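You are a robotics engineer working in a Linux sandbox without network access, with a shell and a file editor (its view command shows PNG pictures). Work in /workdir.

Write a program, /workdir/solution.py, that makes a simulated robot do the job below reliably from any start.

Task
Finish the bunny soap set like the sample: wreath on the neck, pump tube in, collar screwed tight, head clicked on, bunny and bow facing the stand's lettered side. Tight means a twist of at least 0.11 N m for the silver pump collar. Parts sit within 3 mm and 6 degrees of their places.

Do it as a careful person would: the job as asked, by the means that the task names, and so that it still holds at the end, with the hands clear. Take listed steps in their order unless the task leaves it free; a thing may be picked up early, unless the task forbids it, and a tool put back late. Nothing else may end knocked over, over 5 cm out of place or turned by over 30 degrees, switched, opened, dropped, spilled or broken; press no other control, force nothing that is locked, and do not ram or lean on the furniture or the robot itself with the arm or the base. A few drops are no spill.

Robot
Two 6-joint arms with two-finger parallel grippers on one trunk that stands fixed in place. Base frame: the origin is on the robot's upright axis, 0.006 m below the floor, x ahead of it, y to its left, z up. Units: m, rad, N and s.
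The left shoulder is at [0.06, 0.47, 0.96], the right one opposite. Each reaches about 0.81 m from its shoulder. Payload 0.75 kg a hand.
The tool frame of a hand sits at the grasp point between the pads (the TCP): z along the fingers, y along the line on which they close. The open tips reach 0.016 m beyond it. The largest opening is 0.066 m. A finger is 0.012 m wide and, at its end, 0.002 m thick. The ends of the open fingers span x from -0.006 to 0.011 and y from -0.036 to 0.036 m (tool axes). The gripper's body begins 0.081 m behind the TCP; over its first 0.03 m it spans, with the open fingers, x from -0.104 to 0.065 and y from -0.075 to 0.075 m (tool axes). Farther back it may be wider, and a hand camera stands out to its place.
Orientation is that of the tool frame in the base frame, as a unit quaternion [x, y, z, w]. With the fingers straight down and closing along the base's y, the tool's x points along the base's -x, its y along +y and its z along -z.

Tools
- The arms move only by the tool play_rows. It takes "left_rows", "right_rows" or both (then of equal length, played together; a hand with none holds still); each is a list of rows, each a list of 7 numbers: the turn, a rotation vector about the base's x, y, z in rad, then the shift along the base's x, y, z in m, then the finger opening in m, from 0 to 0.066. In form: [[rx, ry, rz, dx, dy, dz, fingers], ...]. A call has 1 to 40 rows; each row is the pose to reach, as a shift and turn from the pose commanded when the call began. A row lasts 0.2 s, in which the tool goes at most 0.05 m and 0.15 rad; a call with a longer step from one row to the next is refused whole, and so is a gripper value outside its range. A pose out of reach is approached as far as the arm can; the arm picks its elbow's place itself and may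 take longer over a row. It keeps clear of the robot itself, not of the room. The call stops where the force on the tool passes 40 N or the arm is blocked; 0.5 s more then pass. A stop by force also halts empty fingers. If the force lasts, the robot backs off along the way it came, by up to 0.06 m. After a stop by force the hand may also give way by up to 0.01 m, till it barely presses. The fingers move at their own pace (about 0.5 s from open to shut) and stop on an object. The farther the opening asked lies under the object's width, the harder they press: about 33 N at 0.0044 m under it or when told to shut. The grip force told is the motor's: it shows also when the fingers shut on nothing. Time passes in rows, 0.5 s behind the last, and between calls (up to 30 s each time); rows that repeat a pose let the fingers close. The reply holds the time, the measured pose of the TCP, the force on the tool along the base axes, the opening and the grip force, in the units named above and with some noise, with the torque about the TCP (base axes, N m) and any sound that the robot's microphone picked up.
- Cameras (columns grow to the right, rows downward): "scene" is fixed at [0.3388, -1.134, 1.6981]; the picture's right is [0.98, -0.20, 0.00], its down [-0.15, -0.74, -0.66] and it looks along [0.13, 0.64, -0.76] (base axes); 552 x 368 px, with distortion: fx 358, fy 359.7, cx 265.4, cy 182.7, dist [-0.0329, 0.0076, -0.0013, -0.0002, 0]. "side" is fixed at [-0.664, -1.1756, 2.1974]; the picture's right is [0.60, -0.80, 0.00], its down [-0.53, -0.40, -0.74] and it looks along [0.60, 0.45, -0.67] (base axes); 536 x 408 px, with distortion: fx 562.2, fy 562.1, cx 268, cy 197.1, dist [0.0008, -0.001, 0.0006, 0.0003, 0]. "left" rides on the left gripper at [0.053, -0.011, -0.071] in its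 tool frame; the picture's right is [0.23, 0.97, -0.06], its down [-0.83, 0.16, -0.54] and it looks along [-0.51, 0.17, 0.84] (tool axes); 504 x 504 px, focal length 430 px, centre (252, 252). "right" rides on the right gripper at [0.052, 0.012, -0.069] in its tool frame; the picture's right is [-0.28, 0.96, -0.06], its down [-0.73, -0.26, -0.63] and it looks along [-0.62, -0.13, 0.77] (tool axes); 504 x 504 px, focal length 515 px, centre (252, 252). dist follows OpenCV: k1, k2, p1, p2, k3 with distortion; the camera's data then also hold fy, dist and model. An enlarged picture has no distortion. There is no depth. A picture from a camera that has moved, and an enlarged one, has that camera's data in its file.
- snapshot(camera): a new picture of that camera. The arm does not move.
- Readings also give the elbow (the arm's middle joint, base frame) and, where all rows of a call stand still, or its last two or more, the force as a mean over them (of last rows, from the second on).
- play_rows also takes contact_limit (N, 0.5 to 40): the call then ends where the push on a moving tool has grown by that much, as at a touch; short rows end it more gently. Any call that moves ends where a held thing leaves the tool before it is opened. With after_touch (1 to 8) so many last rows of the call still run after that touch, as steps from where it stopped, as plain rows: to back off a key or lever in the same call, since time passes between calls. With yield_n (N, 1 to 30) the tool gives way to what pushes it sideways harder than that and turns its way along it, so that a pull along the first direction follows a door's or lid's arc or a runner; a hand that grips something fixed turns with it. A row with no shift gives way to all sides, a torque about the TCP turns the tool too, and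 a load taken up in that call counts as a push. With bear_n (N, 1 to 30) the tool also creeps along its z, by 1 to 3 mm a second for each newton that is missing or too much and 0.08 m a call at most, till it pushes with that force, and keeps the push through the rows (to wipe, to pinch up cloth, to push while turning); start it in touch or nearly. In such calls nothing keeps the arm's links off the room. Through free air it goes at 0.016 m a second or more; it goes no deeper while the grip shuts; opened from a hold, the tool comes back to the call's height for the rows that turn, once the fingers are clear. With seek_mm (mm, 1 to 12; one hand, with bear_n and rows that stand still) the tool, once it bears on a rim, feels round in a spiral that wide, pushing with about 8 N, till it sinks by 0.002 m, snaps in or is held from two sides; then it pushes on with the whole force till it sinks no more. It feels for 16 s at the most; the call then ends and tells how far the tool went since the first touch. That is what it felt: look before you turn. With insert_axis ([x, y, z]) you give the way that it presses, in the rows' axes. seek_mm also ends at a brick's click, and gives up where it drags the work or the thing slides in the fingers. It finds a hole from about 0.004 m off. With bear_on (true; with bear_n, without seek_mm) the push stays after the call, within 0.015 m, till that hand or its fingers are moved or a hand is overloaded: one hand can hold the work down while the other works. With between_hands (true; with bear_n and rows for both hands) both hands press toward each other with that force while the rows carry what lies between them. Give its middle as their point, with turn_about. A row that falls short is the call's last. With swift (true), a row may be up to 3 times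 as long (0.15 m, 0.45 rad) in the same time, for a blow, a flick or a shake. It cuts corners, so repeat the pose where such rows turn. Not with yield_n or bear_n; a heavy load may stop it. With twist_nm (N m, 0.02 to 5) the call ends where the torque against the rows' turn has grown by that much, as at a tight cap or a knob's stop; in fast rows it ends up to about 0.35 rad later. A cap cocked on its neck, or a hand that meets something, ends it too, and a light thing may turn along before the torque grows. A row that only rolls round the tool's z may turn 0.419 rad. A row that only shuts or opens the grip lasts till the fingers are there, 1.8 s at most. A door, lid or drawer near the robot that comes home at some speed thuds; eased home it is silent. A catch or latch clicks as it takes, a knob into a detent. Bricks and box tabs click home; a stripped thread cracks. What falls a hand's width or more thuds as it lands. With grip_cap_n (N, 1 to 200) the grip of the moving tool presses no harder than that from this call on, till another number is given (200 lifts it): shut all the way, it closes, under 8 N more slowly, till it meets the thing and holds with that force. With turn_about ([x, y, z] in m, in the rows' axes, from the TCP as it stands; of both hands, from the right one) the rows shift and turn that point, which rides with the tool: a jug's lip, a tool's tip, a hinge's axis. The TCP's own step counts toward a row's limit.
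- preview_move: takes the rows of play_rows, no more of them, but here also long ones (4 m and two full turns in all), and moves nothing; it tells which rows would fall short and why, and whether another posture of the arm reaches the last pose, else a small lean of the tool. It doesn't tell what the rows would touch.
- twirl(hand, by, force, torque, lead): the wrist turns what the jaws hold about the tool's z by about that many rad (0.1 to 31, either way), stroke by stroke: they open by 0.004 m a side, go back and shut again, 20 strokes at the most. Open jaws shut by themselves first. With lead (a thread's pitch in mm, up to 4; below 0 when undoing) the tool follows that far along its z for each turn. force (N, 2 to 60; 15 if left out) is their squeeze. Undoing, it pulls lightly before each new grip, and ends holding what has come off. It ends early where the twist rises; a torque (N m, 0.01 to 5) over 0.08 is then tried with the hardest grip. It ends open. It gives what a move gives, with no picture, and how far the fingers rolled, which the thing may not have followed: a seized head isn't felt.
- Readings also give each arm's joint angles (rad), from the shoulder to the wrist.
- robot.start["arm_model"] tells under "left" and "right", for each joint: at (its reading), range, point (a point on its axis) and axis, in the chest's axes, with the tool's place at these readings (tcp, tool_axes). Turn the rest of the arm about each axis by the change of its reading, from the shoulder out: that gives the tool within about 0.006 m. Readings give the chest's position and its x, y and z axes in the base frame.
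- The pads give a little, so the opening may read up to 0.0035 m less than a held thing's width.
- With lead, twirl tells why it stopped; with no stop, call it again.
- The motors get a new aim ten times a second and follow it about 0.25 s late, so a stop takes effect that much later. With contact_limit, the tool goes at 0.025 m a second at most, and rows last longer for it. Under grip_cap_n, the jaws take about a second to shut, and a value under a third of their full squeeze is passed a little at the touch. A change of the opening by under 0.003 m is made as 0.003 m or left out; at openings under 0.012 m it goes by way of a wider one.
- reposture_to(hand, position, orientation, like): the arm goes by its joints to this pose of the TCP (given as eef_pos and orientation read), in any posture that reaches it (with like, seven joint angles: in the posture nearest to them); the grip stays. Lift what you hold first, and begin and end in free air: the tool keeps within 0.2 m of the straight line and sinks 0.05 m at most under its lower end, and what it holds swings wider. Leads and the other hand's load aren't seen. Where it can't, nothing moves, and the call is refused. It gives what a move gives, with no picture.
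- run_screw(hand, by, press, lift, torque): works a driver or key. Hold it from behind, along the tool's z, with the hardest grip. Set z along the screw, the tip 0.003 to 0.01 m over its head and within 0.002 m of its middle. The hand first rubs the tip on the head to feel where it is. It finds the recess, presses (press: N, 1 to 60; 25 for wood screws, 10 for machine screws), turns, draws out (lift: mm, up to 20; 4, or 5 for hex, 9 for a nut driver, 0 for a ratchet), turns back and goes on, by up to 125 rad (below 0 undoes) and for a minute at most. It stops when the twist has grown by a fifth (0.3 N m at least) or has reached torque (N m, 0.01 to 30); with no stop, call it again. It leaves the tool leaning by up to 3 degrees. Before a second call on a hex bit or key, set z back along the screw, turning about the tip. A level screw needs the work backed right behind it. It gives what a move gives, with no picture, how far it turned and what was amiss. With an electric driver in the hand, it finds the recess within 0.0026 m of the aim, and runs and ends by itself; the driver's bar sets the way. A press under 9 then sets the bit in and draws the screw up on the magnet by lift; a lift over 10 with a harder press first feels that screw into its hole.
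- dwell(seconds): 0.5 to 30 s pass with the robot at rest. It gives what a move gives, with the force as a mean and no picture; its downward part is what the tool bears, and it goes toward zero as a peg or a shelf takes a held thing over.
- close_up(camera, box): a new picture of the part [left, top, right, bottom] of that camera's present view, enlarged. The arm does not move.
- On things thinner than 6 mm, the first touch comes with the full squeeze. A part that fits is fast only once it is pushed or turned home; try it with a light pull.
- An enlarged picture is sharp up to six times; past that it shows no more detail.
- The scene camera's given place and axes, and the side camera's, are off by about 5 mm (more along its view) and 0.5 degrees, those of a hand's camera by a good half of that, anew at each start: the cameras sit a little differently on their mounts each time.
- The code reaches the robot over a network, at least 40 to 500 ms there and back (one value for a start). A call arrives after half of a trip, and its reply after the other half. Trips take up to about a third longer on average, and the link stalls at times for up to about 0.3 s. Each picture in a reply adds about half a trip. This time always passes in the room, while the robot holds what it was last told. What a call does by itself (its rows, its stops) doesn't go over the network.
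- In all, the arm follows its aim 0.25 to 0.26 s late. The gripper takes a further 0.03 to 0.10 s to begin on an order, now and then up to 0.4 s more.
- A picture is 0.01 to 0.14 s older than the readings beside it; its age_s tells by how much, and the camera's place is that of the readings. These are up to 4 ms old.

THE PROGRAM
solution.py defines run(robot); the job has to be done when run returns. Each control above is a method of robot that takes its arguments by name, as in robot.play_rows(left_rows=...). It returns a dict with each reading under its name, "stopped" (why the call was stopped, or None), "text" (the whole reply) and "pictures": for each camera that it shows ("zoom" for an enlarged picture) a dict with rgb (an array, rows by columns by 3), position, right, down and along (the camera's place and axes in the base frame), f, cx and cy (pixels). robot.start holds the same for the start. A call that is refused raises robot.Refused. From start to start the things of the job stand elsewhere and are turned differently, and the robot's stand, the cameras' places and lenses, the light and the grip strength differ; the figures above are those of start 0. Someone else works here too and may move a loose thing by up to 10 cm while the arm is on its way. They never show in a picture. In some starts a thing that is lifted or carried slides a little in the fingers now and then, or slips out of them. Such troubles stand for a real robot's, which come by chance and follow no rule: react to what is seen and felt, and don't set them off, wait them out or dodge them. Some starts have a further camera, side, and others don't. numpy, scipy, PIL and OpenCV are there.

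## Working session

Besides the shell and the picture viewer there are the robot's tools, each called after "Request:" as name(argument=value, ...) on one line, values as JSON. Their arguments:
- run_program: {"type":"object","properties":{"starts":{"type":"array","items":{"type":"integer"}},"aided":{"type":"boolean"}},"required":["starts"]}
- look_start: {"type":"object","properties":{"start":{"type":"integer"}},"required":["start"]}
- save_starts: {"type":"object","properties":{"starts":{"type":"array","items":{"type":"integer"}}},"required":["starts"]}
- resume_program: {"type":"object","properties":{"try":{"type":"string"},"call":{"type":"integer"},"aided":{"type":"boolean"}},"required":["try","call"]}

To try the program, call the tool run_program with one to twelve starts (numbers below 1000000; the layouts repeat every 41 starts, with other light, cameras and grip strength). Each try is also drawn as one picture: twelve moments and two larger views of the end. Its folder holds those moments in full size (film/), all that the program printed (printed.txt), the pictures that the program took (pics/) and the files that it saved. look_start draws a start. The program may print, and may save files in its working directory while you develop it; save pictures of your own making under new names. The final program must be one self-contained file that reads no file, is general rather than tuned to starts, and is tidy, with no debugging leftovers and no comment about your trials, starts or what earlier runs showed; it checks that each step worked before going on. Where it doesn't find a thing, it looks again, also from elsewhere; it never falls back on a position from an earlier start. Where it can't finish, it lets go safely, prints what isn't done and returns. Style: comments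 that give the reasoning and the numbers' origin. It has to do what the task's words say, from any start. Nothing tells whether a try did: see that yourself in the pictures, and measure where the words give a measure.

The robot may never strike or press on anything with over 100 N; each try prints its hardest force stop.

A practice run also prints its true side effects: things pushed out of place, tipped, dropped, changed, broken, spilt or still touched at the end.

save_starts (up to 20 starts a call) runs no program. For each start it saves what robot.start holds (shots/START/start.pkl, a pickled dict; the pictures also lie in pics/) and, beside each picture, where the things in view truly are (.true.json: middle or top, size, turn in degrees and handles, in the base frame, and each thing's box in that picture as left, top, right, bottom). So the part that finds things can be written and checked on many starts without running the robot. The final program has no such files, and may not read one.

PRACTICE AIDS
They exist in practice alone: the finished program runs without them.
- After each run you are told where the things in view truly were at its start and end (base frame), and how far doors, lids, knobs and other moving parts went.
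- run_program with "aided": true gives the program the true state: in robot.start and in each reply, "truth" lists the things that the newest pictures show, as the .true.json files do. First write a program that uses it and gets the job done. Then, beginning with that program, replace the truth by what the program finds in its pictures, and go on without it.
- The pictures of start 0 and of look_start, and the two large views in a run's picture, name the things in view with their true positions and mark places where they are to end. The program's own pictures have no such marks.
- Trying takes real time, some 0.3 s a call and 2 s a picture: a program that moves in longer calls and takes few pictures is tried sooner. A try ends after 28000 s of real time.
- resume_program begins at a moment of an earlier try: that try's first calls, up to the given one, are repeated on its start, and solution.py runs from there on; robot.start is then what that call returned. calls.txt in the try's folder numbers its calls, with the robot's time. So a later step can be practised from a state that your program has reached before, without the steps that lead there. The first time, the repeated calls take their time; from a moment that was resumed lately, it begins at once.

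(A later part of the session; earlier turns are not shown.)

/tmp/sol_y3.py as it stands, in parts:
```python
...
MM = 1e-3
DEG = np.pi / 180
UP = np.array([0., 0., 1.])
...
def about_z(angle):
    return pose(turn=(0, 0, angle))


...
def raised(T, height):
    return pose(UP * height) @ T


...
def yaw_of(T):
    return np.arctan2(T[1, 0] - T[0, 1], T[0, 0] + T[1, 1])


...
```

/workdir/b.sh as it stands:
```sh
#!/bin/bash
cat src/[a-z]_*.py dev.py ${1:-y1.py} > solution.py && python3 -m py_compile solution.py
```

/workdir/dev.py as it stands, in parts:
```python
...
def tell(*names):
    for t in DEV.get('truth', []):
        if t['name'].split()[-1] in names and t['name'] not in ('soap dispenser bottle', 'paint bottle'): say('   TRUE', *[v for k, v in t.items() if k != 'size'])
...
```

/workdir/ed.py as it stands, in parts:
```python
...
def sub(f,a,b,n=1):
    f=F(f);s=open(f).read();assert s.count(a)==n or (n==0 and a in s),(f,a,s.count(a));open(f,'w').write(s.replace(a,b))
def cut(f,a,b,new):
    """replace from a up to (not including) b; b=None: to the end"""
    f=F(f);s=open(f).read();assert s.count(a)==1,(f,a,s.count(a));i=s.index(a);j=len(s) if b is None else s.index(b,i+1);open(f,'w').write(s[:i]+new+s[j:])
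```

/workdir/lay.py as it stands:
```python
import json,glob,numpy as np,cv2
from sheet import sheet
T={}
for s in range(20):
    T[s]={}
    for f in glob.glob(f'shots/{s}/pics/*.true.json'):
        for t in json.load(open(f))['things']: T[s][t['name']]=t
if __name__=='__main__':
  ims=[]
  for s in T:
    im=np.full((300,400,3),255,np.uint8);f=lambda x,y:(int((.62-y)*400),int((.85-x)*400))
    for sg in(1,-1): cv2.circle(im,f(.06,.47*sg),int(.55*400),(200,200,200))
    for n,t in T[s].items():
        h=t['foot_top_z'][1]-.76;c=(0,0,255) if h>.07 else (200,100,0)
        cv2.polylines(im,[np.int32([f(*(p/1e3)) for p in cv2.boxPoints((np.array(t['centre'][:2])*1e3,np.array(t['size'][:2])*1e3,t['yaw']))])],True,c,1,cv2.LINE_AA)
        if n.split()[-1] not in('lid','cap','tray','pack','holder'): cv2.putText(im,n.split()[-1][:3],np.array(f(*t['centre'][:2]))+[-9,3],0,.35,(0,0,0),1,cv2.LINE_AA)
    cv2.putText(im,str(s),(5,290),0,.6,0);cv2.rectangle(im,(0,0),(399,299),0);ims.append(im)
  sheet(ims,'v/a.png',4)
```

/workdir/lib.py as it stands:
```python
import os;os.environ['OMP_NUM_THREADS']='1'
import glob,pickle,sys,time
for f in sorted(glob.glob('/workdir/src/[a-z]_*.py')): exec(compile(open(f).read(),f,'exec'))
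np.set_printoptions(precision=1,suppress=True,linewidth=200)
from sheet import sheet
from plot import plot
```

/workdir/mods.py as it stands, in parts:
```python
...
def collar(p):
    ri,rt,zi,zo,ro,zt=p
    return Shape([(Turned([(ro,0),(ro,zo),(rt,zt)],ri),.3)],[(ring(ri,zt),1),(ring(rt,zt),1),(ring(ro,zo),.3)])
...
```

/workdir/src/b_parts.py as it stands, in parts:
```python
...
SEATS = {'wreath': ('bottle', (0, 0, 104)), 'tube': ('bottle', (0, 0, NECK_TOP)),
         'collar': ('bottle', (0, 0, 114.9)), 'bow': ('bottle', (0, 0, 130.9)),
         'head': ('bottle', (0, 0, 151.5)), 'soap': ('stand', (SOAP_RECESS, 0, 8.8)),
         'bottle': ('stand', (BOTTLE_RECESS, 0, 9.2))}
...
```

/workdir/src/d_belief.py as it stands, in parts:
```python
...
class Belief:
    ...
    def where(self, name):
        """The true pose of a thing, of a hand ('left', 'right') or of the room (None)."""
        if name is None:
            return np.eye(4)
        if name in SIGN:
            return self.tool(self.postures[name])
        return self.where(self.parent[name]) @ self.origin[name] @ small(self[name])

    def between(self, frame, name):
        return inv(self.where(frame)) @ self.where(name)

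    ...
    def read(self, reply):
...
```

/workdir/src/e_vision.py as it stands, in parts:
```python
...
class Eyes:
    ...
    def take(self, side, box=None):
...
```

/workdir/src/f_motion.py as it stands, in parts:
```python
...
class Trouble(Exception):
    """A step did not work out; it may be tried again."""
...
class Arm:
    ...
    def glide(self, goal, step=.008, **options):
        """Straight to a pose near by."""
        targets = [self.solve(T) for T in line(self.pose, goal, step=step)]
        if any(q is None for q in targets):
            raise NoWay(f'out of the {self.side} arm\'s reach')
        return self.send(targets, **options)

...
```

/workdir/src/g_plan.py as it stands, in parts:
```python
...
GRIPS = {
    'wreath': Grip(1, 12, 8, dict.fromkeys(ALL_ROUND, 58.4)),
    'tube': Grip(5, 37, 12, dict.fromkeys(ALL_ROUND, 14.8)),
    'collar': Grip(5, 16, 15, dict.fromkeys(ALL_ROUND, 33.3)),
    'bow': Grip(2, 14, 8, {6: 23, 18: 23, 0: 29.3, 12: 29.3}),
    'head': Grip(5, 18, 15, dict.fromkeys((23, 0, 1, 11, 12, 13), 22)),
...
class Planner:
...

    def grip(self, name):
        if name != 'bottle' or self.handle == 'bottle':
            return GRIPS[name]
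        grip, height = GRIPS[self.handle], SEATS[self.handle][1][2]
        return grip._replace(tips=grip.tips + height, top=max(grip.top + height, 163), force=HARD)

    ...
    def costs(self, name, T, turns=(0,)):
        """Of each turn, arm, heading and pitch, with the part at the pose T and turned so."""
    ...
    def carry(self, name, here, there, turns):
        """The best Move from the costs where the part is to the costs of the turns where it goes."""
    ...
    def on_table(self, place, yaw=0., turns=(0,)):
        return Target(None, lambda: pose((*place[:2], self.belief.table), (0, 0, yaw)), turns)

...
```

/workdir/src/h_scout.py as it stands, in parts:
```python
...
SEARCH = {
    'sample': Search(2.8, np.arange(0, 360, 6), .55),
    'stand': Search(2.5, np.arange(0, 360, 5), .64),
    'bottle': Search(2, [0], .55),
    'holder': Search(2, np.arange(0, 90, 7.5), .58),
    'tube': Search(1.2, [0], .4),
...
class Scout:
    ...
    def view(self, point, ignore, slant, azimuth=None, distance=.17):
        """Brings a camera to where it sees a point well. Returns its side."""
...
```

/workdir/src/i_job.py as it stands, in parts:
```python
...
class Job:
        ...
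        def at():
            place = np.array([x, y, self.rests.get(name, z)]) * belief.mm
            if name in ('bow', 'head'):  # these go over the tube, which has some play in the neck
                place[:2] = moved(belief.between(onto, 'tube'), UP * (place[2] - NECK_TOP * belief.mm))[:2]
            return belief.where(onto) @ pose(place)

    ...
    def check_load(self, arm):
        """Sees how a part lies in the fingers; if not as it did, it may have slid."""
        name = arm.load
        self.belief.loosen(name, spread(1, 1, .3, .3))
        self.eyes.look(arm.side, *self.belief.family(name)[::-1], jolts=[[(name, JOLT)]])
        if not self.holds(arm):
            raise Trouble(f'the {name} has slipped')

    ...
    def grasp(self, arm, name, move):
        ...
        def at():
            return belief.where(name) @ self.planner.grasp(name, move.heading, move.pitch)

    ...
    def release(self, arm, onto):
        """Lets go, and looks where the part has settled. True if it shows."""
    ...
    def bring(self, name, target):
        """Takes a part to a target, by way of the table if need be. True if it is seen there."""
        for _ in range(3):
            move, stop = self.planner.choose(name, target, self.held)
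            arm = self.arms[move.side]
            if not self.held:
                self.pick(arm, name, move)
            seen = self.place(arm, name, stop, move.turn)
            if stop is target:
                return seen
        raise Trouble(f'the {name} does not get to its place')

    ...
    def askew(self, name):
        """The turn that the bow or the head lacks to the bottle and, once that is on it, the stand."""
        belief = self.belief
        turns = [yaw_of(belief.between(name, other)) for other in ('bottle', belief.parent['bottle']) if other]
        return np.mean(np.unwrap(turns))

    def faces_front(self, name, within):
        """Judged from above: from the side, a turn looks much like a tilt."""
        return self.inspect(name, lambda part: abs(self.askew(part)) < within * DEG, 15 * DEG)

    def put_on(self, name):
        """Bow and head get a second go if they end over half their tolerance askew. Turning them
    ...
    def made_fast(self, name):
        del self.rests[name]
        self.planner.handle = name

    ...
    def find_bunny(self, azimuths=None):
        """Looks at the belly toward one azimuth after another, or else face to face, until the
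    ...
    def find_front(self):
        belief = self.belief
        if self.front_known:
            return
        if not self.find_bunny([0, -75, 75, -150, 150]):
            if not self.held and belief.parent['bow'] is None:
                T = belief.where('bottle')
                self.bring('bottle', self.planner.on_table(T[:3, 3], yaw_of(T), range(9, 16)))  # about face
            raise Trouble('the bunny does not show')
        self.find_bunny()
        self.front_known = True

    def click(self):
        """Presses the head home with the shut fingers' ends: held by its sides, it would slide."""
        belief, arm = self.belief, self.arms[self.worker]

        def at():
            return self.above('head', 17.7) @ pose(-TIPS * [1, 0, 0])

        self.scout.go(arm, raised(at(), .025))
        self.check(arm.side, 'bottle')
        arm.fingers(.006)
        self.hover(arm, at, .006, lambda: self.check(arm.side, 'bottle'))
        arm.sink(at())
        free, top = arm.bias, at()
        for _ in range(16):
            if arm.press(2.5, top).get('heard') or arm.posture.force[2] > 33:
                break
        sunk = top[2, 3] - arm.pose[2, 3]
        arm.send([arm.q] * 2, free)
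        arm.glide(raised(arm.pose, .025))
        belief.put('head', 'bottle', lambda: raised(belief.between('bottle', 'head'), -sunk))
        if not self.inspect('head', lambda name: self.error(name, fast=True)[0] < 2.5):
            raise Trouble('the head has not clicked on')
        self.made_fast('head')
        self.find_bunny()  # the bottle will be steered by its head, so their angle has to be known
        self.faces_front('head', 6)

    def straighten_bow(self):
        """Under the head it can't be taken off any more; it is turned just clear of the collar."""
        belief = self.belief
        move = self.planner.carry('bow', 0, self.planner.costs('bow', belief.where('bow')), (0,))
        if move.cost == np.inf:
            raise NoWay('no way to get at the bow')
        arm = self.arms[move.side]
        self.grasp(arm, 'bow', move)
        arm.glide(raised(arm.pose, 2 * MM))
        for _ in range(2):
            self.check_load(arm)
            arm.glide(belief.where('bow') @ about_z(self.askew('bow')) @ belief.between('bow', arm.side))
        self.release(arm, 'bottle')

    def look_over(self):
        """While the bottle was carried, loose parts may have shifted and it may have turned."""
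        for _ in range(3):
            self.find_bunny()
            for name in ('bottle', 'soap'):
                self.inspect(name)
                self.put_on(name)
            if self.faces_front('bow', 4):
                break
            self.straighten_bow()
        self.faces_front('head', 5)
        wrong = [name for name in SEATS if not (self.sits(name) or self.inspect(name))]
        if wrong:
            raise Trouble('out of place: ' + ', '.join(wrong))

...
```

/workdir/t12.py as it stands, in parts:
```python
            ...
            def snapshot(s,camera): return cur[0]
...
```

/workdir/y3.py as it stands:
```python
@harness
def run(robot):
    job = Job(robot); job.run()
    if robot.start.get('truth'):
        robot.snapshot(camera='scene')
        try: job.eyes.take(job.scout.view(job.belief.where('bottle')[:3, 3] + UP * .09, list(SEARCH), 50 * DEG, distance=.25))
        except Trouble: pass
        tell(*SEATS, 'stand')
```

```bash
cd /workdir && cat src/e_vision.py
```

```text
# ----------------------------------------------------------------------------------------------
# Matching a shape's outline to the edges in a picture
# ----------------------------------------------------------------------------------------------

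class Picture:
    """A hand camera's picture. `free` is 1 where the hand's own fingers are not. What is derived
    from it is large, and kept only for the pictures used last."""

    def __init__(self, rgb, f, centre, posture, free):
        self.rgb, self.f, self.centre, self.posture, self.free = rgb, f, np.array(centre), posture, free

    def reduced(self, factor):
        """A smaller copy, in steps of a half octave."""
        steps = np.clip(np.round(-2 * np.log2(factor)), 0, 7)
        return self.resized(round(len(self.rgb) * 2 ** (-steps / 2))) if steps else self

    @lru_cache(6)
    def resized(self, side):
        rgb, free = (cv2.resize(a, (side, side), interpolation=cv2.INTER_AREA) for a in (self.rgb, self.free * 255))
        k = side / len(self.rgb)
        return Picture(rgb, self.f * k, self.centre * k, self.posture, free // 253)

    def pixels(self, points):
        return points[..., :2] / np.maximum(points[..., 2:], .004) * self.f + self.centre - .5

    def shows(self, pixels):
        x, y = np.clip(np.round(pixels).astype(int), 0, len(self.free) - 1).T
        return (self.free[y, x] > 0) & (pixels > 2).all(1) & (pixels < len(self.free) - 3).all(1)

    @property
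    @lru_cache(5)
    def smooth(self):
        return cv2.GaussianBlur(np.float32(self.rgb), (0, 0), .8)

    @property
    @lru_cache(5)
    def edges(self):
        return edge_field(self.smooth) * self.free[..., None]

    def slide(self, pixels, normals, weights, reach):
        """The agreement of an outline with the edges, for each shift of up to `reach` pixels."""
        field = np.pad(np.dstack([self.edges, self.free]), ((2 * reach,) * 2,) * 2 + ((0, 0),))
        windows = np.lib.stride_tricks.sliding_window_view(field, (2 * reach + 1,) * 2, (0, 1))
        corner = np.round(pixels).astype(int) + reach
        near = np.flatnonzero(((corner >= 0) & (corner < len(windows))).all(1))
        wanted = np.float32(np.c_[doubled(normals), np.ones(len(pixels))] * weights[:, None])
        sums = sum(np.einsum('nc,ncij->cij', wanted[k], windows[corner[k, 1], corner[k, 0]])
                   for k in np.array_split(near, 1 + reach ** 2 // 500))  # in batches, to save memory
        return (sums[0] + sums[1]) / np.maximum(sums[2], .7 * sums[2].max() + 1e-6)

    def agreement(self, pixels, normals, weights):
        """About 0.9 where the whole outline lies on sharp edges, 0 on chance ones."""
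        agreed = np.sum(sample(self.edges, pixels[None])[0] * doubled(normals), 1)
        weights = weights * self.shows(pixels)
        return agreed @ weights / max(weights.sum(), 1e-6)

    def agreements(self, points, shifts, normals, weights):
        """The same for many shifted copies of an outline, given in the camera's axes."""
        x, y, z = (np.add.outer(a, b, dtype=np.float32) for a, b in zip(shifts.T, points.T))
        k, (cx, cy) = np.float32(self.f) / z, np.float32(self.centre - .5)
        found = cv2.remap(self.edges, x * k + cx, y * k + cy, cv2.INTER_LINEAR).reshape(len(shifts), -1)
        return found @ np.float32(doubled(normals) * weights[:, None]).ravel() / weights.sum()

    def offsets(self, pixels, normals, reach):
        """How far along each normal the likeliest edge lies, and whether there is one."""
        steps = np.arange(-2.5 * reach - 2, 2.5 * reach + 2.01, .5)
        lines = pixels[:, None] + normals[:, None] * steps[:, None]
        beside = 1.5 * normals[:, None, ::-1] * [1, -1]
        colours = sum(sample(self.smooth, lines + k * beside, cv2.INTER_CUBIC) for k in (-1, 0, 1)) / 3
        rise = norm(colours[:, 2:] - colours[:, :-2], axis=2)
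        a, b, c = rise[:, :-2], rise[:, 1:-1], rise[:, 2:]
        peak = (b > a) & (b >= c) & (b > 2.5)  # grey levels a pixel: just over the grain
        offset = steps[2:-2] + peak * .25 * (c - a) / np.maximum(2 * b - a - c, 1e-6)
        likely = peak * np.minimum(b, 20) * np.exp(-.5 * (offset / reach) ** 2)
        return offset[np.arange(len(pixels)), likely.argmax(1)], likely.max(1) > 0


def sample(image, pixels, method=cv2.INTER_LINEAR):
    return cv2.remap(image, np.float32(pixels), None, method, borderMode=cv2.BORDER_REPLICATE)


def doubled(normals):
    """Directions with their angle doubled, so that dark-to-light and light-to-dark count alike."""
    x, y = normals.T
    return np.c_[x * x - y * y, 2 * x * y]


def edge_field(image):
    """Thinned colour edges as doubled directions. Their strength levels off from 6 grey levels a
    pixel on: white on white has to count nearly as much as white on the dark table."""
    field = np.zeros((*image.shape[:2], 2), np.float32)
    for colour in np.moveaxis(image, 2, 0):
        gx, gy = cv2.Sobel(colour, -1, 1, 0, scale=1 / 8), cv2.Sobel(colour, -1, 0, 1, scale=1 / 8)
        field += np.dstack([gx * gx - gy * gy, 2 * gx * gy])
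    power, angle = norm(field, axis=2), np.arctan2(field[..., 1], field[..., 0]) / 2
    grid, across = np.dstack(np.indices(power.shape, np.float32)[::-1]), np.dstack([np.cos(angle), np.sin(angle)])
    ridge = (power >= sample(power, grid + across)) & (power >= sample(power, grid - across))
    return 3 * cv2.GaussianBlur(field * (ridge / (power + 36))[..., None], (0, 0), 1.2)


class Sighting:
    """A shape as a camera should see it: at pose T in the camera's axes, `mm` metres to its
    millimetre, behind some (shape, pose) blockers. A `change` is a turn, a shift and a growth."""

    def __init__(self, shape, T, mm, blockers=()):
        self.shape, self.T, self.mm, self.blockers = shape, T, mm, blockers

    def outline(self, count, change=np.zeros(7)):
        eye = inv(stepped(self.T, change[:6]))[:3, 3] / self.mm
        points, tangents, weights = self.shape.outline(eye, count)
        seen = ~self.shape.hides(points, eye) & ~self.blocked(points, change)
        return points[seen], tangents[seen], weights[seen]

    def blocked(self, points, change=np.zeros(7)):
        hidden, points = np.zeros(len(points), bool), moved(stepped(self.T, change[:6]), points * self.mm)
        for shape, T in self.blockers:
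            hidden |= shape.hides(moved(inv(T), points) / self.mm, inv(T)[:3, 3] / self.mm)
        return hidden

    def project(self, picture, outline, change=np.zeros(7)):
        """Pixels and normals of the outline, and how the pixels move with a further change."""
        T = stepped(self.T, change[:6])
        arms = outline[0] @ T[:3, :3].T * self.mm * (1 + change[6])
        points, tangents = arms + T[:3, 3], outline[1] @ T[:3, :3].T
        depth = np.maximum(points[:, 2:], .004)
        flat = points[:, :2] / depth
        normals = unit(tangents[:, :2] - flat * tangents[:, 2:])[:, ::-1] * [-1, 1]
        shift = np.dstack([np.tile(np.eye(2), (len(flat), 1, 1)), -flat]) * picture.f / depth[..., None]
        motion = np.dstack([np.cross(arms[:, None], shift), shift, shift @ arms[..., None]])
        return picture.pixels(points), normals, motion

    def guesses(self, picture, outline, C):
        """The changes, out of the covariance C, that lay the outline on most edges."""
        pixels, normals, motion = self.project(picture, outline)
        shown = picture.shows(pixels)
        shown |= ~shown.any()  # a sliver may have been lost in reducing the picture
        G = motion[shown].mean(0)
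        S = G @ C @ G.T + np.eye(2)
        reach = int(min(3.3 * np.sqrt(np.linalg.eigvalsh(S)[1]), 110))
        shifts = np.dstack(np.mgrid[-reach:reach + 1, -reach:reach + 1][::-1])
        unlikely = .006 * np.sum(shifts @ inv(S) * shifts, 2)
        # Sliding covers the shift in the picture. What else can happen to the outline is drawn by lot.
        rest = C - C @ G.T @ inv(S) @ G @ C
        J = np.einsum('ni,nij->nj', normals, motion)[shown]
        count = int(min(4 * np.mean(np.sum(J @ rest * J, 1)), 60))
        draws = np.random.default_rng(0).standard_normal((count, 7)) @ np.linalg.cholesky(rest).T * 1.2
        found = []
        for change in [np.zeros(7), *draws]:
            turned = self.outline(180, change) if norm(change[:3]) > .2 else outline
            scores = picture.slide(*self.project(picture, turned, change)[:2], turned[2], reach) - unlikely
            change[3:5] += np.linalg.solve(G[:, 3:5], shifts.reshape(-1, 2)[scores.argmax()])
            found.append((scores.max(), change))
        return [change for _, change in sorted(found, key=lambda f: -f[0])[:3]]

    def refine(self, stages, change, C):
        """Draws the outline onto the nearest edges, in ever finer (picture, reach) stages."""
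        drawn = np.inf
        for picture, reach in stages:
            if norm(change[:3] - drawn) > DEG:  # a round body's rim doesn't turn with it
                outline, drawn = self.outline(320, change), change[:3]
                if len(outline[0]) < 8:
                    return 0, change, C
            pixels, normals, motion = self.project(picture, outline, change)
            offsets, found = picture.offsets(pixels, normals, reach)
            weights = outline[2] * picture.shows(pixels)
            # Neighbours err together: the outline counts as 25 points, each good to half a pixel.
            weights = weights * found / (1 + (2 * offsets / reach) ** 2) ** 1.5 * 100 / max(weights.sum(), 80)
            J = np.einsum('ni,nij->nj', normals, motion)
            after = inv(J.T * weights @ J + inv(C))
            change = change + after @ (J.T @ (weights * offsets) - inv(C) @ change)
        scores = [picture.agreement(*self.project(picture, outline, change)[:2], outline[2])
                  for picture, _ in stages[2:4]]
        return np.mean(scores), change, after

    def match(self, picture, C):
        """Agreement, change and its covariance; None if too little of the shape is in view."""
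        outline = self.outline(180)
        pixels = self.project(picture, outline)[0]
        shown = picture.shows(pixels)
        if shown.sum() < 14 or self.T[2, 3] < 0:
            return None
        per_mm = picture.f * self.mm / moved(self.T, outline[0][shown].mean(0) * self.mm)[2]
        coarse = np.clip(40 / norm(pixels[shown].std(0)), 1 / per_mm, 2 / per_mm)
        fine = min(1, 5 / per_mm)  # the shapes are not known better than a fifth of a millimetre
        stages = [(picture.reduced(factor), reach) for factor, reach in
                  [(coarse, 2.5), (coarse, 2), (coarse, 1.5), (np.sqrt(coarse * fine), 1.5), (fine, 1.5), (fine, 1.2)]]
        fits = [self.refine(stages, guess, C) for guess in self.guesses(stages[0][0], outline, C)]
        return max(fits, key=lambda fit: fit[0] - .003 * fit[1] @ inv(C) @ fit[1])


class Eyes:
    """Takes the hand cameras' pictures and feeds what they show to the belief."""

    SIDE = 504  # pixels
    # What one picture can be off by however well it matches: turn, shift, growth.
    FLOOR = np.diag(np.square([.006, .006, .006, .1 * MM, .1 * MM, .15 * MM, .003]))
    FAINT, CLEAR = .35, .48  # agreements over those of chance edges, and of an outline that half fits

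    def __init__(self, robot, belief):
        self.robot, self.belief = robot, belief
        self.f = {side: robot.start['pictures'][side]['f'] for side in SIGN}

    def frame(self, side, opening, f=None, centre=(SIDE / 2, SIDE / 2)):
        """An empty picture that knows where the fingers are in it."""
        picture = Picture(None, f or self.f[side], centre, self.belief.postures[side],
                          np.ones((self.SIDE, self.SIDE), np.uint8))
        to_camera = inv(self.belief.mount(side))
        for which in (-1, 1):
            tip, middle, root = (np.array(finger(which, opening, z, .5)) for z in (16.6, -30, -60))
            for corners in [(tip, middle), (middle, root, root + (14, 0, 16))]:  # a bulge near the root
                pixels = picture.pixels(moved(to_camera, np.vstack(corners) * MM))
                cv2.fillConvexPoly(picture.free, cv2.convexHull(np.int32(np.round(pixels))), 0)
        return picture

    def take(self, side, box=None):
        if box is None:
            shot = self.robot.snapshot(camera=side)['pictures'][side]
        else:
            shot = self.robot.close_up(camera=side, box=box)['pictures']['zoom']
        posture = self.belief.postures[side]
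        posture.update(camera_pose(shot) @ inv(self.belief.mounts[side]))  # the arm settles after its reply
        picture = self.frame(side, posture.opening, shot['f'], (shot['cx'], shot['cy']))
        picture.rgb = np.asarray(shot['rgb'])
        return picture

    def mosaic(self, side):
        """The whole view at twice the resolution, from four enlarged quarters."""
        def joined(left, right):  # each has its own exposure
            gain = np.float32(np.median((left[:, -1] + 1.) / (right[:, 0] + 1.), 0) ** .5)
            return np.hstack([left / gain, right * gain]).swapaxes(0, 1)

        half = self.SIDE // 2
        rows = [[self.take(side, [x, y, x + half, y + half]) for x in (0, half)] for y in (0, half)]
        rgb = joined(*[joined(left.rgb, right.rgb) for left, right in rows])
        free = np.block([[quarter.free for quarter in row] for row in rows])
        first = rows[0][0]
        return Picture(np.ascontiguousarray(rgb + .5, np.uint16), first.f, first.centre, first.posture, free)

    def close_up(self, side, *names, margin=8 * MM):
        """A picture enlarged round what is in view of these things."""
        frame = self.frame(side, self.belief.postures[side].opening)
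        corners = []
        for name in names:
            sighting = self.sighting(name, self.belief.camera(frame.posture))
            pixels = sighting.project(frame, sighting.outline(180))[0]
            corners += [pixels[frame.shows(pixels)] + sign * margin * frame.f / norm(sighting.T[:3, 3])
                        for sign in (-1, 1)]
        corners = np.vstack(corners)
        half = int(max(np.ptp(corners, axis=0).max() / 2, self.SIDE / 12)) if len(corners) else self.SIDE
        if half > self.SIDE / 3:
            return self.take(side)
        x, y = np.clip((corners.min(0) + corners.max(0)) / 2, half, self.SIDE - half).astype(int).tolist()
        return self.take(side, [x - half, y - half, x + half, y + half])

    def shape(self, name, whole):
        """The whole of a thing includes all that rides on it."""
        belief = self.belief
        if not whole or not belief.riders(name):
            return SHAPES[name]
        poses = {part: belief.between(name, part) for part in belief.family(name)}
        return Shape.joined(*[(SHAPES[part], pose(T[:3, 3] / belief.mm, T[:3, :3])) for part, T in poses.items()])

    def sighting(self, name, camera, whole=False):
        belief = self.belief
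        own = belief.family(name) if whole else [name]
        seen = {other: inv(camera) @ belief.where(other) for other in belief.parent}
        middles = {other: moved(T, SHAPES[other].middle * belief.mm) for other, T in seen.items()}
        cones = {other: SHAPES[other].radius * belief.mm / norm(middle) for other, middle in middles.items()}
        blockers = [(SHAPES[other], T) for other, T in seen.items() if other not in own
                    and norm(unit(middles[other]) - unit(middles[name])) < cones[other] + cones[name]]
        return Sighting(self.shape(name, whole), seen[name], belief.mm, blockers)

    def learn(self, picture, sighting, predict, least):
        """Matches a sighting; predict() gives its pose and size from the belief. Returns the
        agreement, or 0 if it doesn't fit."""
        def change():
            T, mm = predict()
            return np.r_[apart(sighting.T, T), mm / sighting.mm - 1]

        slope = self.belief.slope(change)
        stale = picture.posture is not self.belief.postures[picture.posture.side]  # its flex is forgotten
        before = slope @ self.belief.P @ slope.T + self.FLOOR + stale * np.diag(np.r_[spread(0, 0, .6, .6), 0] ** 2)
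        score, found, after = sighting.match(picture, before) or (0, np.zeros(7), before)
        # 40 is far out in a chi-square of 7: the thing has moved, or this is something else.
        if score < least or found @ inv(before) @ found > 40:
            return 0
        self.belief.correct(slope, before, found, after)
        return score

    def measure(self, picture, name, whole=False):
        belief = self.belief
        return self.learn(picture, self.sighting(name, belief.camera(picture.posture), whole),
                          lambda: (inv(belief.camera(picture.posture)) @ belief.where(name), belief.mm), self.FAINT)

    def share(self, picture, name, whole=True):
        """How much of a thing's outline is in view, of what lies over its foot."""
        sighting = self.sighting(name, self.belief.camera(picture.posture), whole)
        outline = Sighting(sighting.shape, sighting.T, sighting.mm).outline(180)
        seen = picture.shows(sighting.project(picture, outline)[0]) & ~sighting.blocked(outline[0])
        return np.average(seen, weights=outline[2] * (outline[0][:, 2] >= 0))

    def measure_fingers(self, picture):
        """The fingers in their own camera's picture tell how that camera sits on the hand."""
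        side, belief = picture.posture.side, self.belief
        whole = Picture(picture.rgb, picture.f, picture.centre, picture.posture, np.ones_like(picture.free))
        sighting = Sighting(finger_shape(picture.posture.opening), inv(belief.mount(side)), MM)
        return self.learn(whole, sighting, lambda: (inv(belief.mount(side)), MM), .4)

    def look(self, side, *names, jolts=()):
        """Measures things in a new picture, and returns the agreement of those that show. A round
        body still fits when its spout has swung aside. So the picture is read again for each jolt (a
        list of loosenings), and such a reading counts if clearly more of the outlines agree."""
        picture, calm, readings = self.close_up(side, *names), self.belief.save(), []
        for jolt in [[], *jolts]:
            self.belief.restore(calm)
            for loosening in jolt:
                self.belief.loosen(*loosening)
            seen = {name: score for name in names if (score := self.measure(picture, name))}
            merit = sum((score - self.FAINT) * self.share(picture, name, whole=False) for name, score in seen.items())
            readings.append((merit - .03 * np.sqrt(len(names)) * bool(jolt), seen, self.belief.save()))
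        _, seen, state = max(readings, key=lambda reading: reading[0])
        self.belief.restore(state)
        return seen

    def bunny(self, picture):
        """How far round the bottle the bunny is from the believed front; None if it doesn't show.
        Its outline is slid round the belly until there is tan just inside and white just outside."""
        sighting = self.sighting('bottle', self.belief.camera(picture.posture))
        rim = np.linspace(BUNNY[:-1], BUNNY[1:], 4)[1:3].reshape(-1, 2)
        outward = np.tile(unit(np.diff(BUNNY, axis=0))[:, ::-1] * [-1, 1], (2, 1))
        angles = np.arange(-180, 180) * DEG
        tans = []
        for around, z in ((rim - .7 * outward).T, (rim + .7 * outward).T):
            points = on_belly(around + 29 * angles[:, None], z + 0 * angles[:, None])
            pixels = picture.pixels(moved(sighting.T, points * sighting.mm))
            colours = sample(picture.smooth, pixels)
            tans.append((colours[..., 0] - colours[..., 2]) / (colours.sum(2) + 30))
        points, pixels = points.reshape(-1, 3), pixels.reshape(-1, 2)
        facing = np.sum(unit(inv(sighting.T)[:3, 3] / sighting.mm - points) * unit(points * [1, 1, 0]), 1)
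        seen = ((facing > .2) & picture.shows(pixels) & ~sighting.blocked(points)).reshape(len(angles), -1)
        scores = np.sum(np.tanh((tans[0] - tans[1]) / .04) * seen, 1) / np.maximum(seen.sum(1), .7 * len(rim))
        if scores.max() < .3:
            return None
        return np.angle(np.maximum(scores - .8 * scores.max(), 0) @ np.exp(1j * angles))
```

```bash
cd /workdir && cat ed.py && cat > e1.py <<'EOF'
from ed import *
sub('g', """    def grip(self, name):
        if name != 'bottle'""", """    def grip(self, name):
        if name == 'bow' and self.belief.parent['head']:  # the spout bars one side
            return GRIPS[name]._replace(widths={heading: GRIPS[name].widths[heading] for heading in (0, 12)})
        if name != 'bottle'""")
sub('i', """        if not self.find_bunny([0, -75, 75, -150, 150]):
            if not self.held and belief.parent['bow'] is None:
                T = belief.where('bottle')
                self.bring('bottle', self.planner.on_table(T[:3, 3], yaw_of(T), range(9, 16)))  # about face
            raise Trouble('the bunny does not show')
        self.find_bunny()
        self.front_known = True
""", """        if self.find_bunny([0, -75, 75, -150, 150]):
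            self.find_bunny()
        elif belief.parent['bow'] is None:
            T = belief.where('bottle')
            self.bring('bottle', self.planner.on_table(T[:3, 3], yaw_of(T), range(9, 16)))  # about face
            raise Trouble('the bunny does not show')
        self.front_known = True
""")
sub('i', """        self.made_fast('head')
        self.find_bunny()  # the bottle will be steered by its head, so their angle has to be known
        self.faces_front('head', 6)
""", """        self.made_fast('head')

    def put_on_stand(self):
        """The bottle is steered by its head, so the angle between spout and bunny has to be known."""
        if not self.held:
            self.find_bunny()
            self.faces_front('head', 6)
        self.put_on('bottle')
""")
cut('i', "    def straighten_bow(self):", "    def look_over(self):", '''    def straighten_bow(self):
        """Under the head it can't be taken off any more; it is turned just clear of the collar.
        False if that can't be done: beyond 35 degrees a finger would meet the spout."""
        belief = self.belief
        move = self.planner.carry('bow', 0, self.planner.costs('bow', belief.where('bow')), (0,))
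        if move.cost == np.inf or abs(self.askew('bow')) > 35 * DEG:
            return False
        arm = self.arms[move.side]
        try:
            self.grasp(arm, 'bow', move)
            arm.glide(raised(arm.pose, 2 * MM))
            for _ in range(2):
                self.check_load(arm)
                arm.glide(belief.where('bow') @ about_z(self.askew('bow')) @ belief.between('bow', arm.side))
        finally:
            if self.held:
                self.release(arm, 'bottle')
        return True

''')
sub('i', """            if self.faces_front('bow', 4):
                break
            self.straighten_bow()
""", """            if self.faces_front('bow', 4) or not self.straighten_bow():
                break
""")
EOF
python3 e1.py && ./b.sh y3.py && grep -n "def straighten_bow" -A 42 src/i_job.py | tail -26 && cat mock2.py
```

```text
import glob
def F(f): return glob.glob(f'/workdir/src/{f}_*.py')[0] if len(f)==1 else f
def sub(f,a,b,n=1):
    f=F(f);s=open(f).read();assert s.count(a)==n or (n==0 and a in s),(f,a,s.count(a));open(f,'w').write(s.replace(a,b))
def cut(f,a,b,new):
    """replace from a up to (not including) b; b=None: to the end"""
    f=F(f);s=open(f).read();assert s.count(a)==1,(f,a,s.count(a));i=s.index(a);j=len(s) if b is None else s.index(b,i+1);open(f,'w').write(s[:i]+new+s[j:])  File "/workdir/e1.py", line 25
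    """, """        self.made_fast('head')
         ^^^^^^^^^^^^^^^^^^^^^^^^^^^^^^^^^
SyntaxError: invalid syntax. Perhaps you forgot a comma?
```

```bash
cd /workdir && python3 - <<'EOF'
s=open('e1.py').read()
s=s.replace('''""", """        self.made_fast('head')

    def put_on_stand''','''""", \'\'\'        self.made_fast('head')

    def put_on_stand''').replace('''        self.put_on('bottle')
""")''','''        self.put_on('bottle')
\'\'\')
sub('i', "lambda: self.put_on('bottle')),", "self.put_on_stand),")''')
open('e1.py','w').write(s)
EOF
python3 e1.py && ./b.sh y3.py && grep -n "def straighten_bow" -A 42 src/i_job.py | tail -26 && cat mock2.py
```

```text
405-        return True
406-
407-    def look_over(self):
408-        """While the bottle was carried, loose parts may have shifted and it may have turned."""
409-        for _ in range(3):
410-            self.find_bunny()
411-            for name in ('bottle', 'soap'):
412-                self.inspect(name)
413-                self.put_on(name)
414-            if self.faces_front('bow', 4) or not self.straighten_bow():
415-                break
416-        self.faces_front('head', 5)
417-        wrong = [name for name in SEATS if not (self.sits(name) or self.inspect(name))]
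418-        if wrong:
419-            raise Trouble('out of place: ' + ', '.join(wrong))
420-
421-    # -- When something goes wrong --
422-
423-    def let_go(self, arm):
424-        """The helping hand opens and draws back the way it came."""
425-        arm.fingers(WIDEST)
426-        arm.glide(arm.pose @ pose(-UP * .07))
427-
428-    def withdraw(self, arm):
429-        """Out from between the things: straight up, as far as the arm goes."""
430-        if arm.bent < 0:
"""ideal kinematics, no vision: planning test. usage: mock2.py layouts..."""
from lib import *
import traceback,json
from lay import T as TR
exec(compile(open('dev.py').read(),'dev.py','exec'))
checkpoint=lambda *a:None
class Mock:
    class Refused(Exception): pass
    def __init__(s,st):
        s.start=pickle.load(open(f'/workdir/shots/{st}/start.pkl','rb'));s.start['truth']=list(TR[st].values());s.n=0;s.bent={h:1 for h in SIGN}
        s.T={h:Posture(s.start,h).read for h in SIGN};s.o={h:.066 for h in SIGN}
    def reply(s):
        r=dict(stopped=None,text='',heard='snap');s.n+=1
        for h,T in s.T.items():
            q=inverse(h,T,s.bent[h]);assert q is not None
            r.update({h+'_eef_pos':T[:3,3].tolist(),h+'_orientation':Rotation.from_matrix(T[:3,:3]).as_quat(),h+'_opening':s.o[h],h+'_gripper_force':0,h+'_contact_force':[0,0,0],h+'_wrist_torque':[0,0,0],h+'_joint angles':np.insert(q,2,0)})
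        return r
    def play_rows(s,**k):
        for h in SIGN:
            if h+'_rows' in k:
                assert 0<len(k[h+'_rows'])<=40;json.dumps(k);w=np.array(k[h+'_rows'][-1]);s.T[h]=stepped(s.T[h],w[:6])
                if w[6]: s.o[h]=w[6]
                elif k.get('grip_cap_n') in (6,20): s.o[h]-=.008 if s.o[h]<.066 else .006
        return s.reply()
    def reposture_to(s,hand,like,**k): q=np.delete(like,2);s.T[hand]=forward(hand,q);s.bent[hand]=np.sign(q[4]);return s.reply()
Eyes.look=lambda s,side,*n,**k:dict.fromkeys(n,.8);Eyes.take=Eyes.close_up=Eyes.measure=Eyes.measure_fingers=lambda *a,**k:1;Eyes.bunny=lambda *a:0.
_st=Job.stroke
def st(s,arm): _st(s,arm);B=s.belief;B.put('collar','bottle',lambda:B.up(114.9));return True
Job.stroke=st
_er=Job.error;Job.error=lambda s,n,fast=False:(0,0) if n=='head' else _er(s,n,fast)
def rec(s,t): raise t
Job.recover=rec;Arm.PLAY=Arm.PLAY*0
for lay in map(int,sys.argv[1:]):
    out=[]
    def say(*a):
        if a[0]=='>' and a[1]=='place': out.append(a[2].split()[1]+':'+DEV['mv']+('' if a[2].split()[2] in('bottle','stand') else '->T'))
        if a[1:2]==('choose',): m=a[4].split()[0][1:].split('/');DEV['mv']=m[0][0]+m[2][1:]+m[4]
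        if a[1:2]==('bench',): out.append('B')
    m=Mock(lay%20);job=Job(m);B=job.belief;t=TR[lay%20]['marble soap stand'];B.x[0]=t['size'][0]/.14;B.x[1]=t['foot_top_z'][0];t0=time.time()
    if lay>=20:
        rng=np.random.default_rng(lay);d=rng.uniform(-.03,.03,2);m.start['truth']=[dict(t,centre=np.array(t['centre'][:2])+d,yaw=t['yaw']+(rng.uniform(0,360) if short(t) in('bottle','bow') else 180*rng.integers(2)*(short(t)!='sample'))) for t in m.start['truth']]
    try:
        aided_survey(job)
        for title,step in job.steps(): job.attempt(title,step)
        for a in job.arms.values(): a.park()
    except Trouble as e: out.append('FAIL '+str(e)+' '+'>'.join(f.name for f in traceback.extract_tb(e.__traceback__)[4:] if f.name not in('w','<lambda>','attempt')))
    print(lay,m.n,f'{time.time()-t0:.0f}s',*out,flush=True)
```

```bash
cd /workdir && export OMP_NUM_THREADS=1 && (python3 mock2.py 1 5 & python3 mock2.py 14 18; wait) && cat > y5.py <<'EOF'
_place = Job.place
GO = dict(head=1, bow=2)
def place(s, arm, name, t, turn):
    if t.onto and GO.get(name):
        GO[name] -= 1; at = t.at
        t = t._replace(at=lambda: at() @ about_z((7 if name == 'head' else -5 if GO[name] == 0 else -8) * DEG))
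    return _place(s, arm, name, t, turn)
Job.place = place
@harness
def run(robot):
    job = Job(robot); job.run()
    if robot.start.get('truth'):
        robot.snapshot(camera='scene')
        try: job.eyes.take(job.scout.view(job.belief.where('bottle')[:3, 3] + UP * .09, list(SEARCH), 50 * DEG, distance=.25))
        except Trouble: pass
        tell(*SEATS, 'stand')
EOF
./b.sh y5.py
```

```text
1 256 21s wreath:l0c2.1 B tube:l0c4.9 collar:r12c0.3->T collar:l0c3.5 B bow:l0c9.4 head:l-24c1.9 soap:l24c4.7 bottle:l24c0.6
14 266 23s wreath:l24c3.3 B tube:l-12c4.5 collar:l24c3.9 B bow:l0c9.0 head:r0c0.0->T head:l0c0.6 soap:r12c4.0 bottle:l0c0.0->T bottle:r-12c0.6
18 266 24s wreath:l0c2.2 B tube:l-12c5.2 collar:l36c6.1 B bow:l-24c11.6 head:l0c1.1 soap:r0c0.5->T soap:r24c4.9 bottle:l0c0.1->T bottle:r24c0.7
5 264 32s wreath:l-12c2.9 B tube:l-12c4.5 collar:l0c3.0 B bow:l0c8.9 head:r0c0.1->T head:l0c0.5 bottle:l48c2.8->T soap:l-24c7.2 bottle:r36c1.7
```

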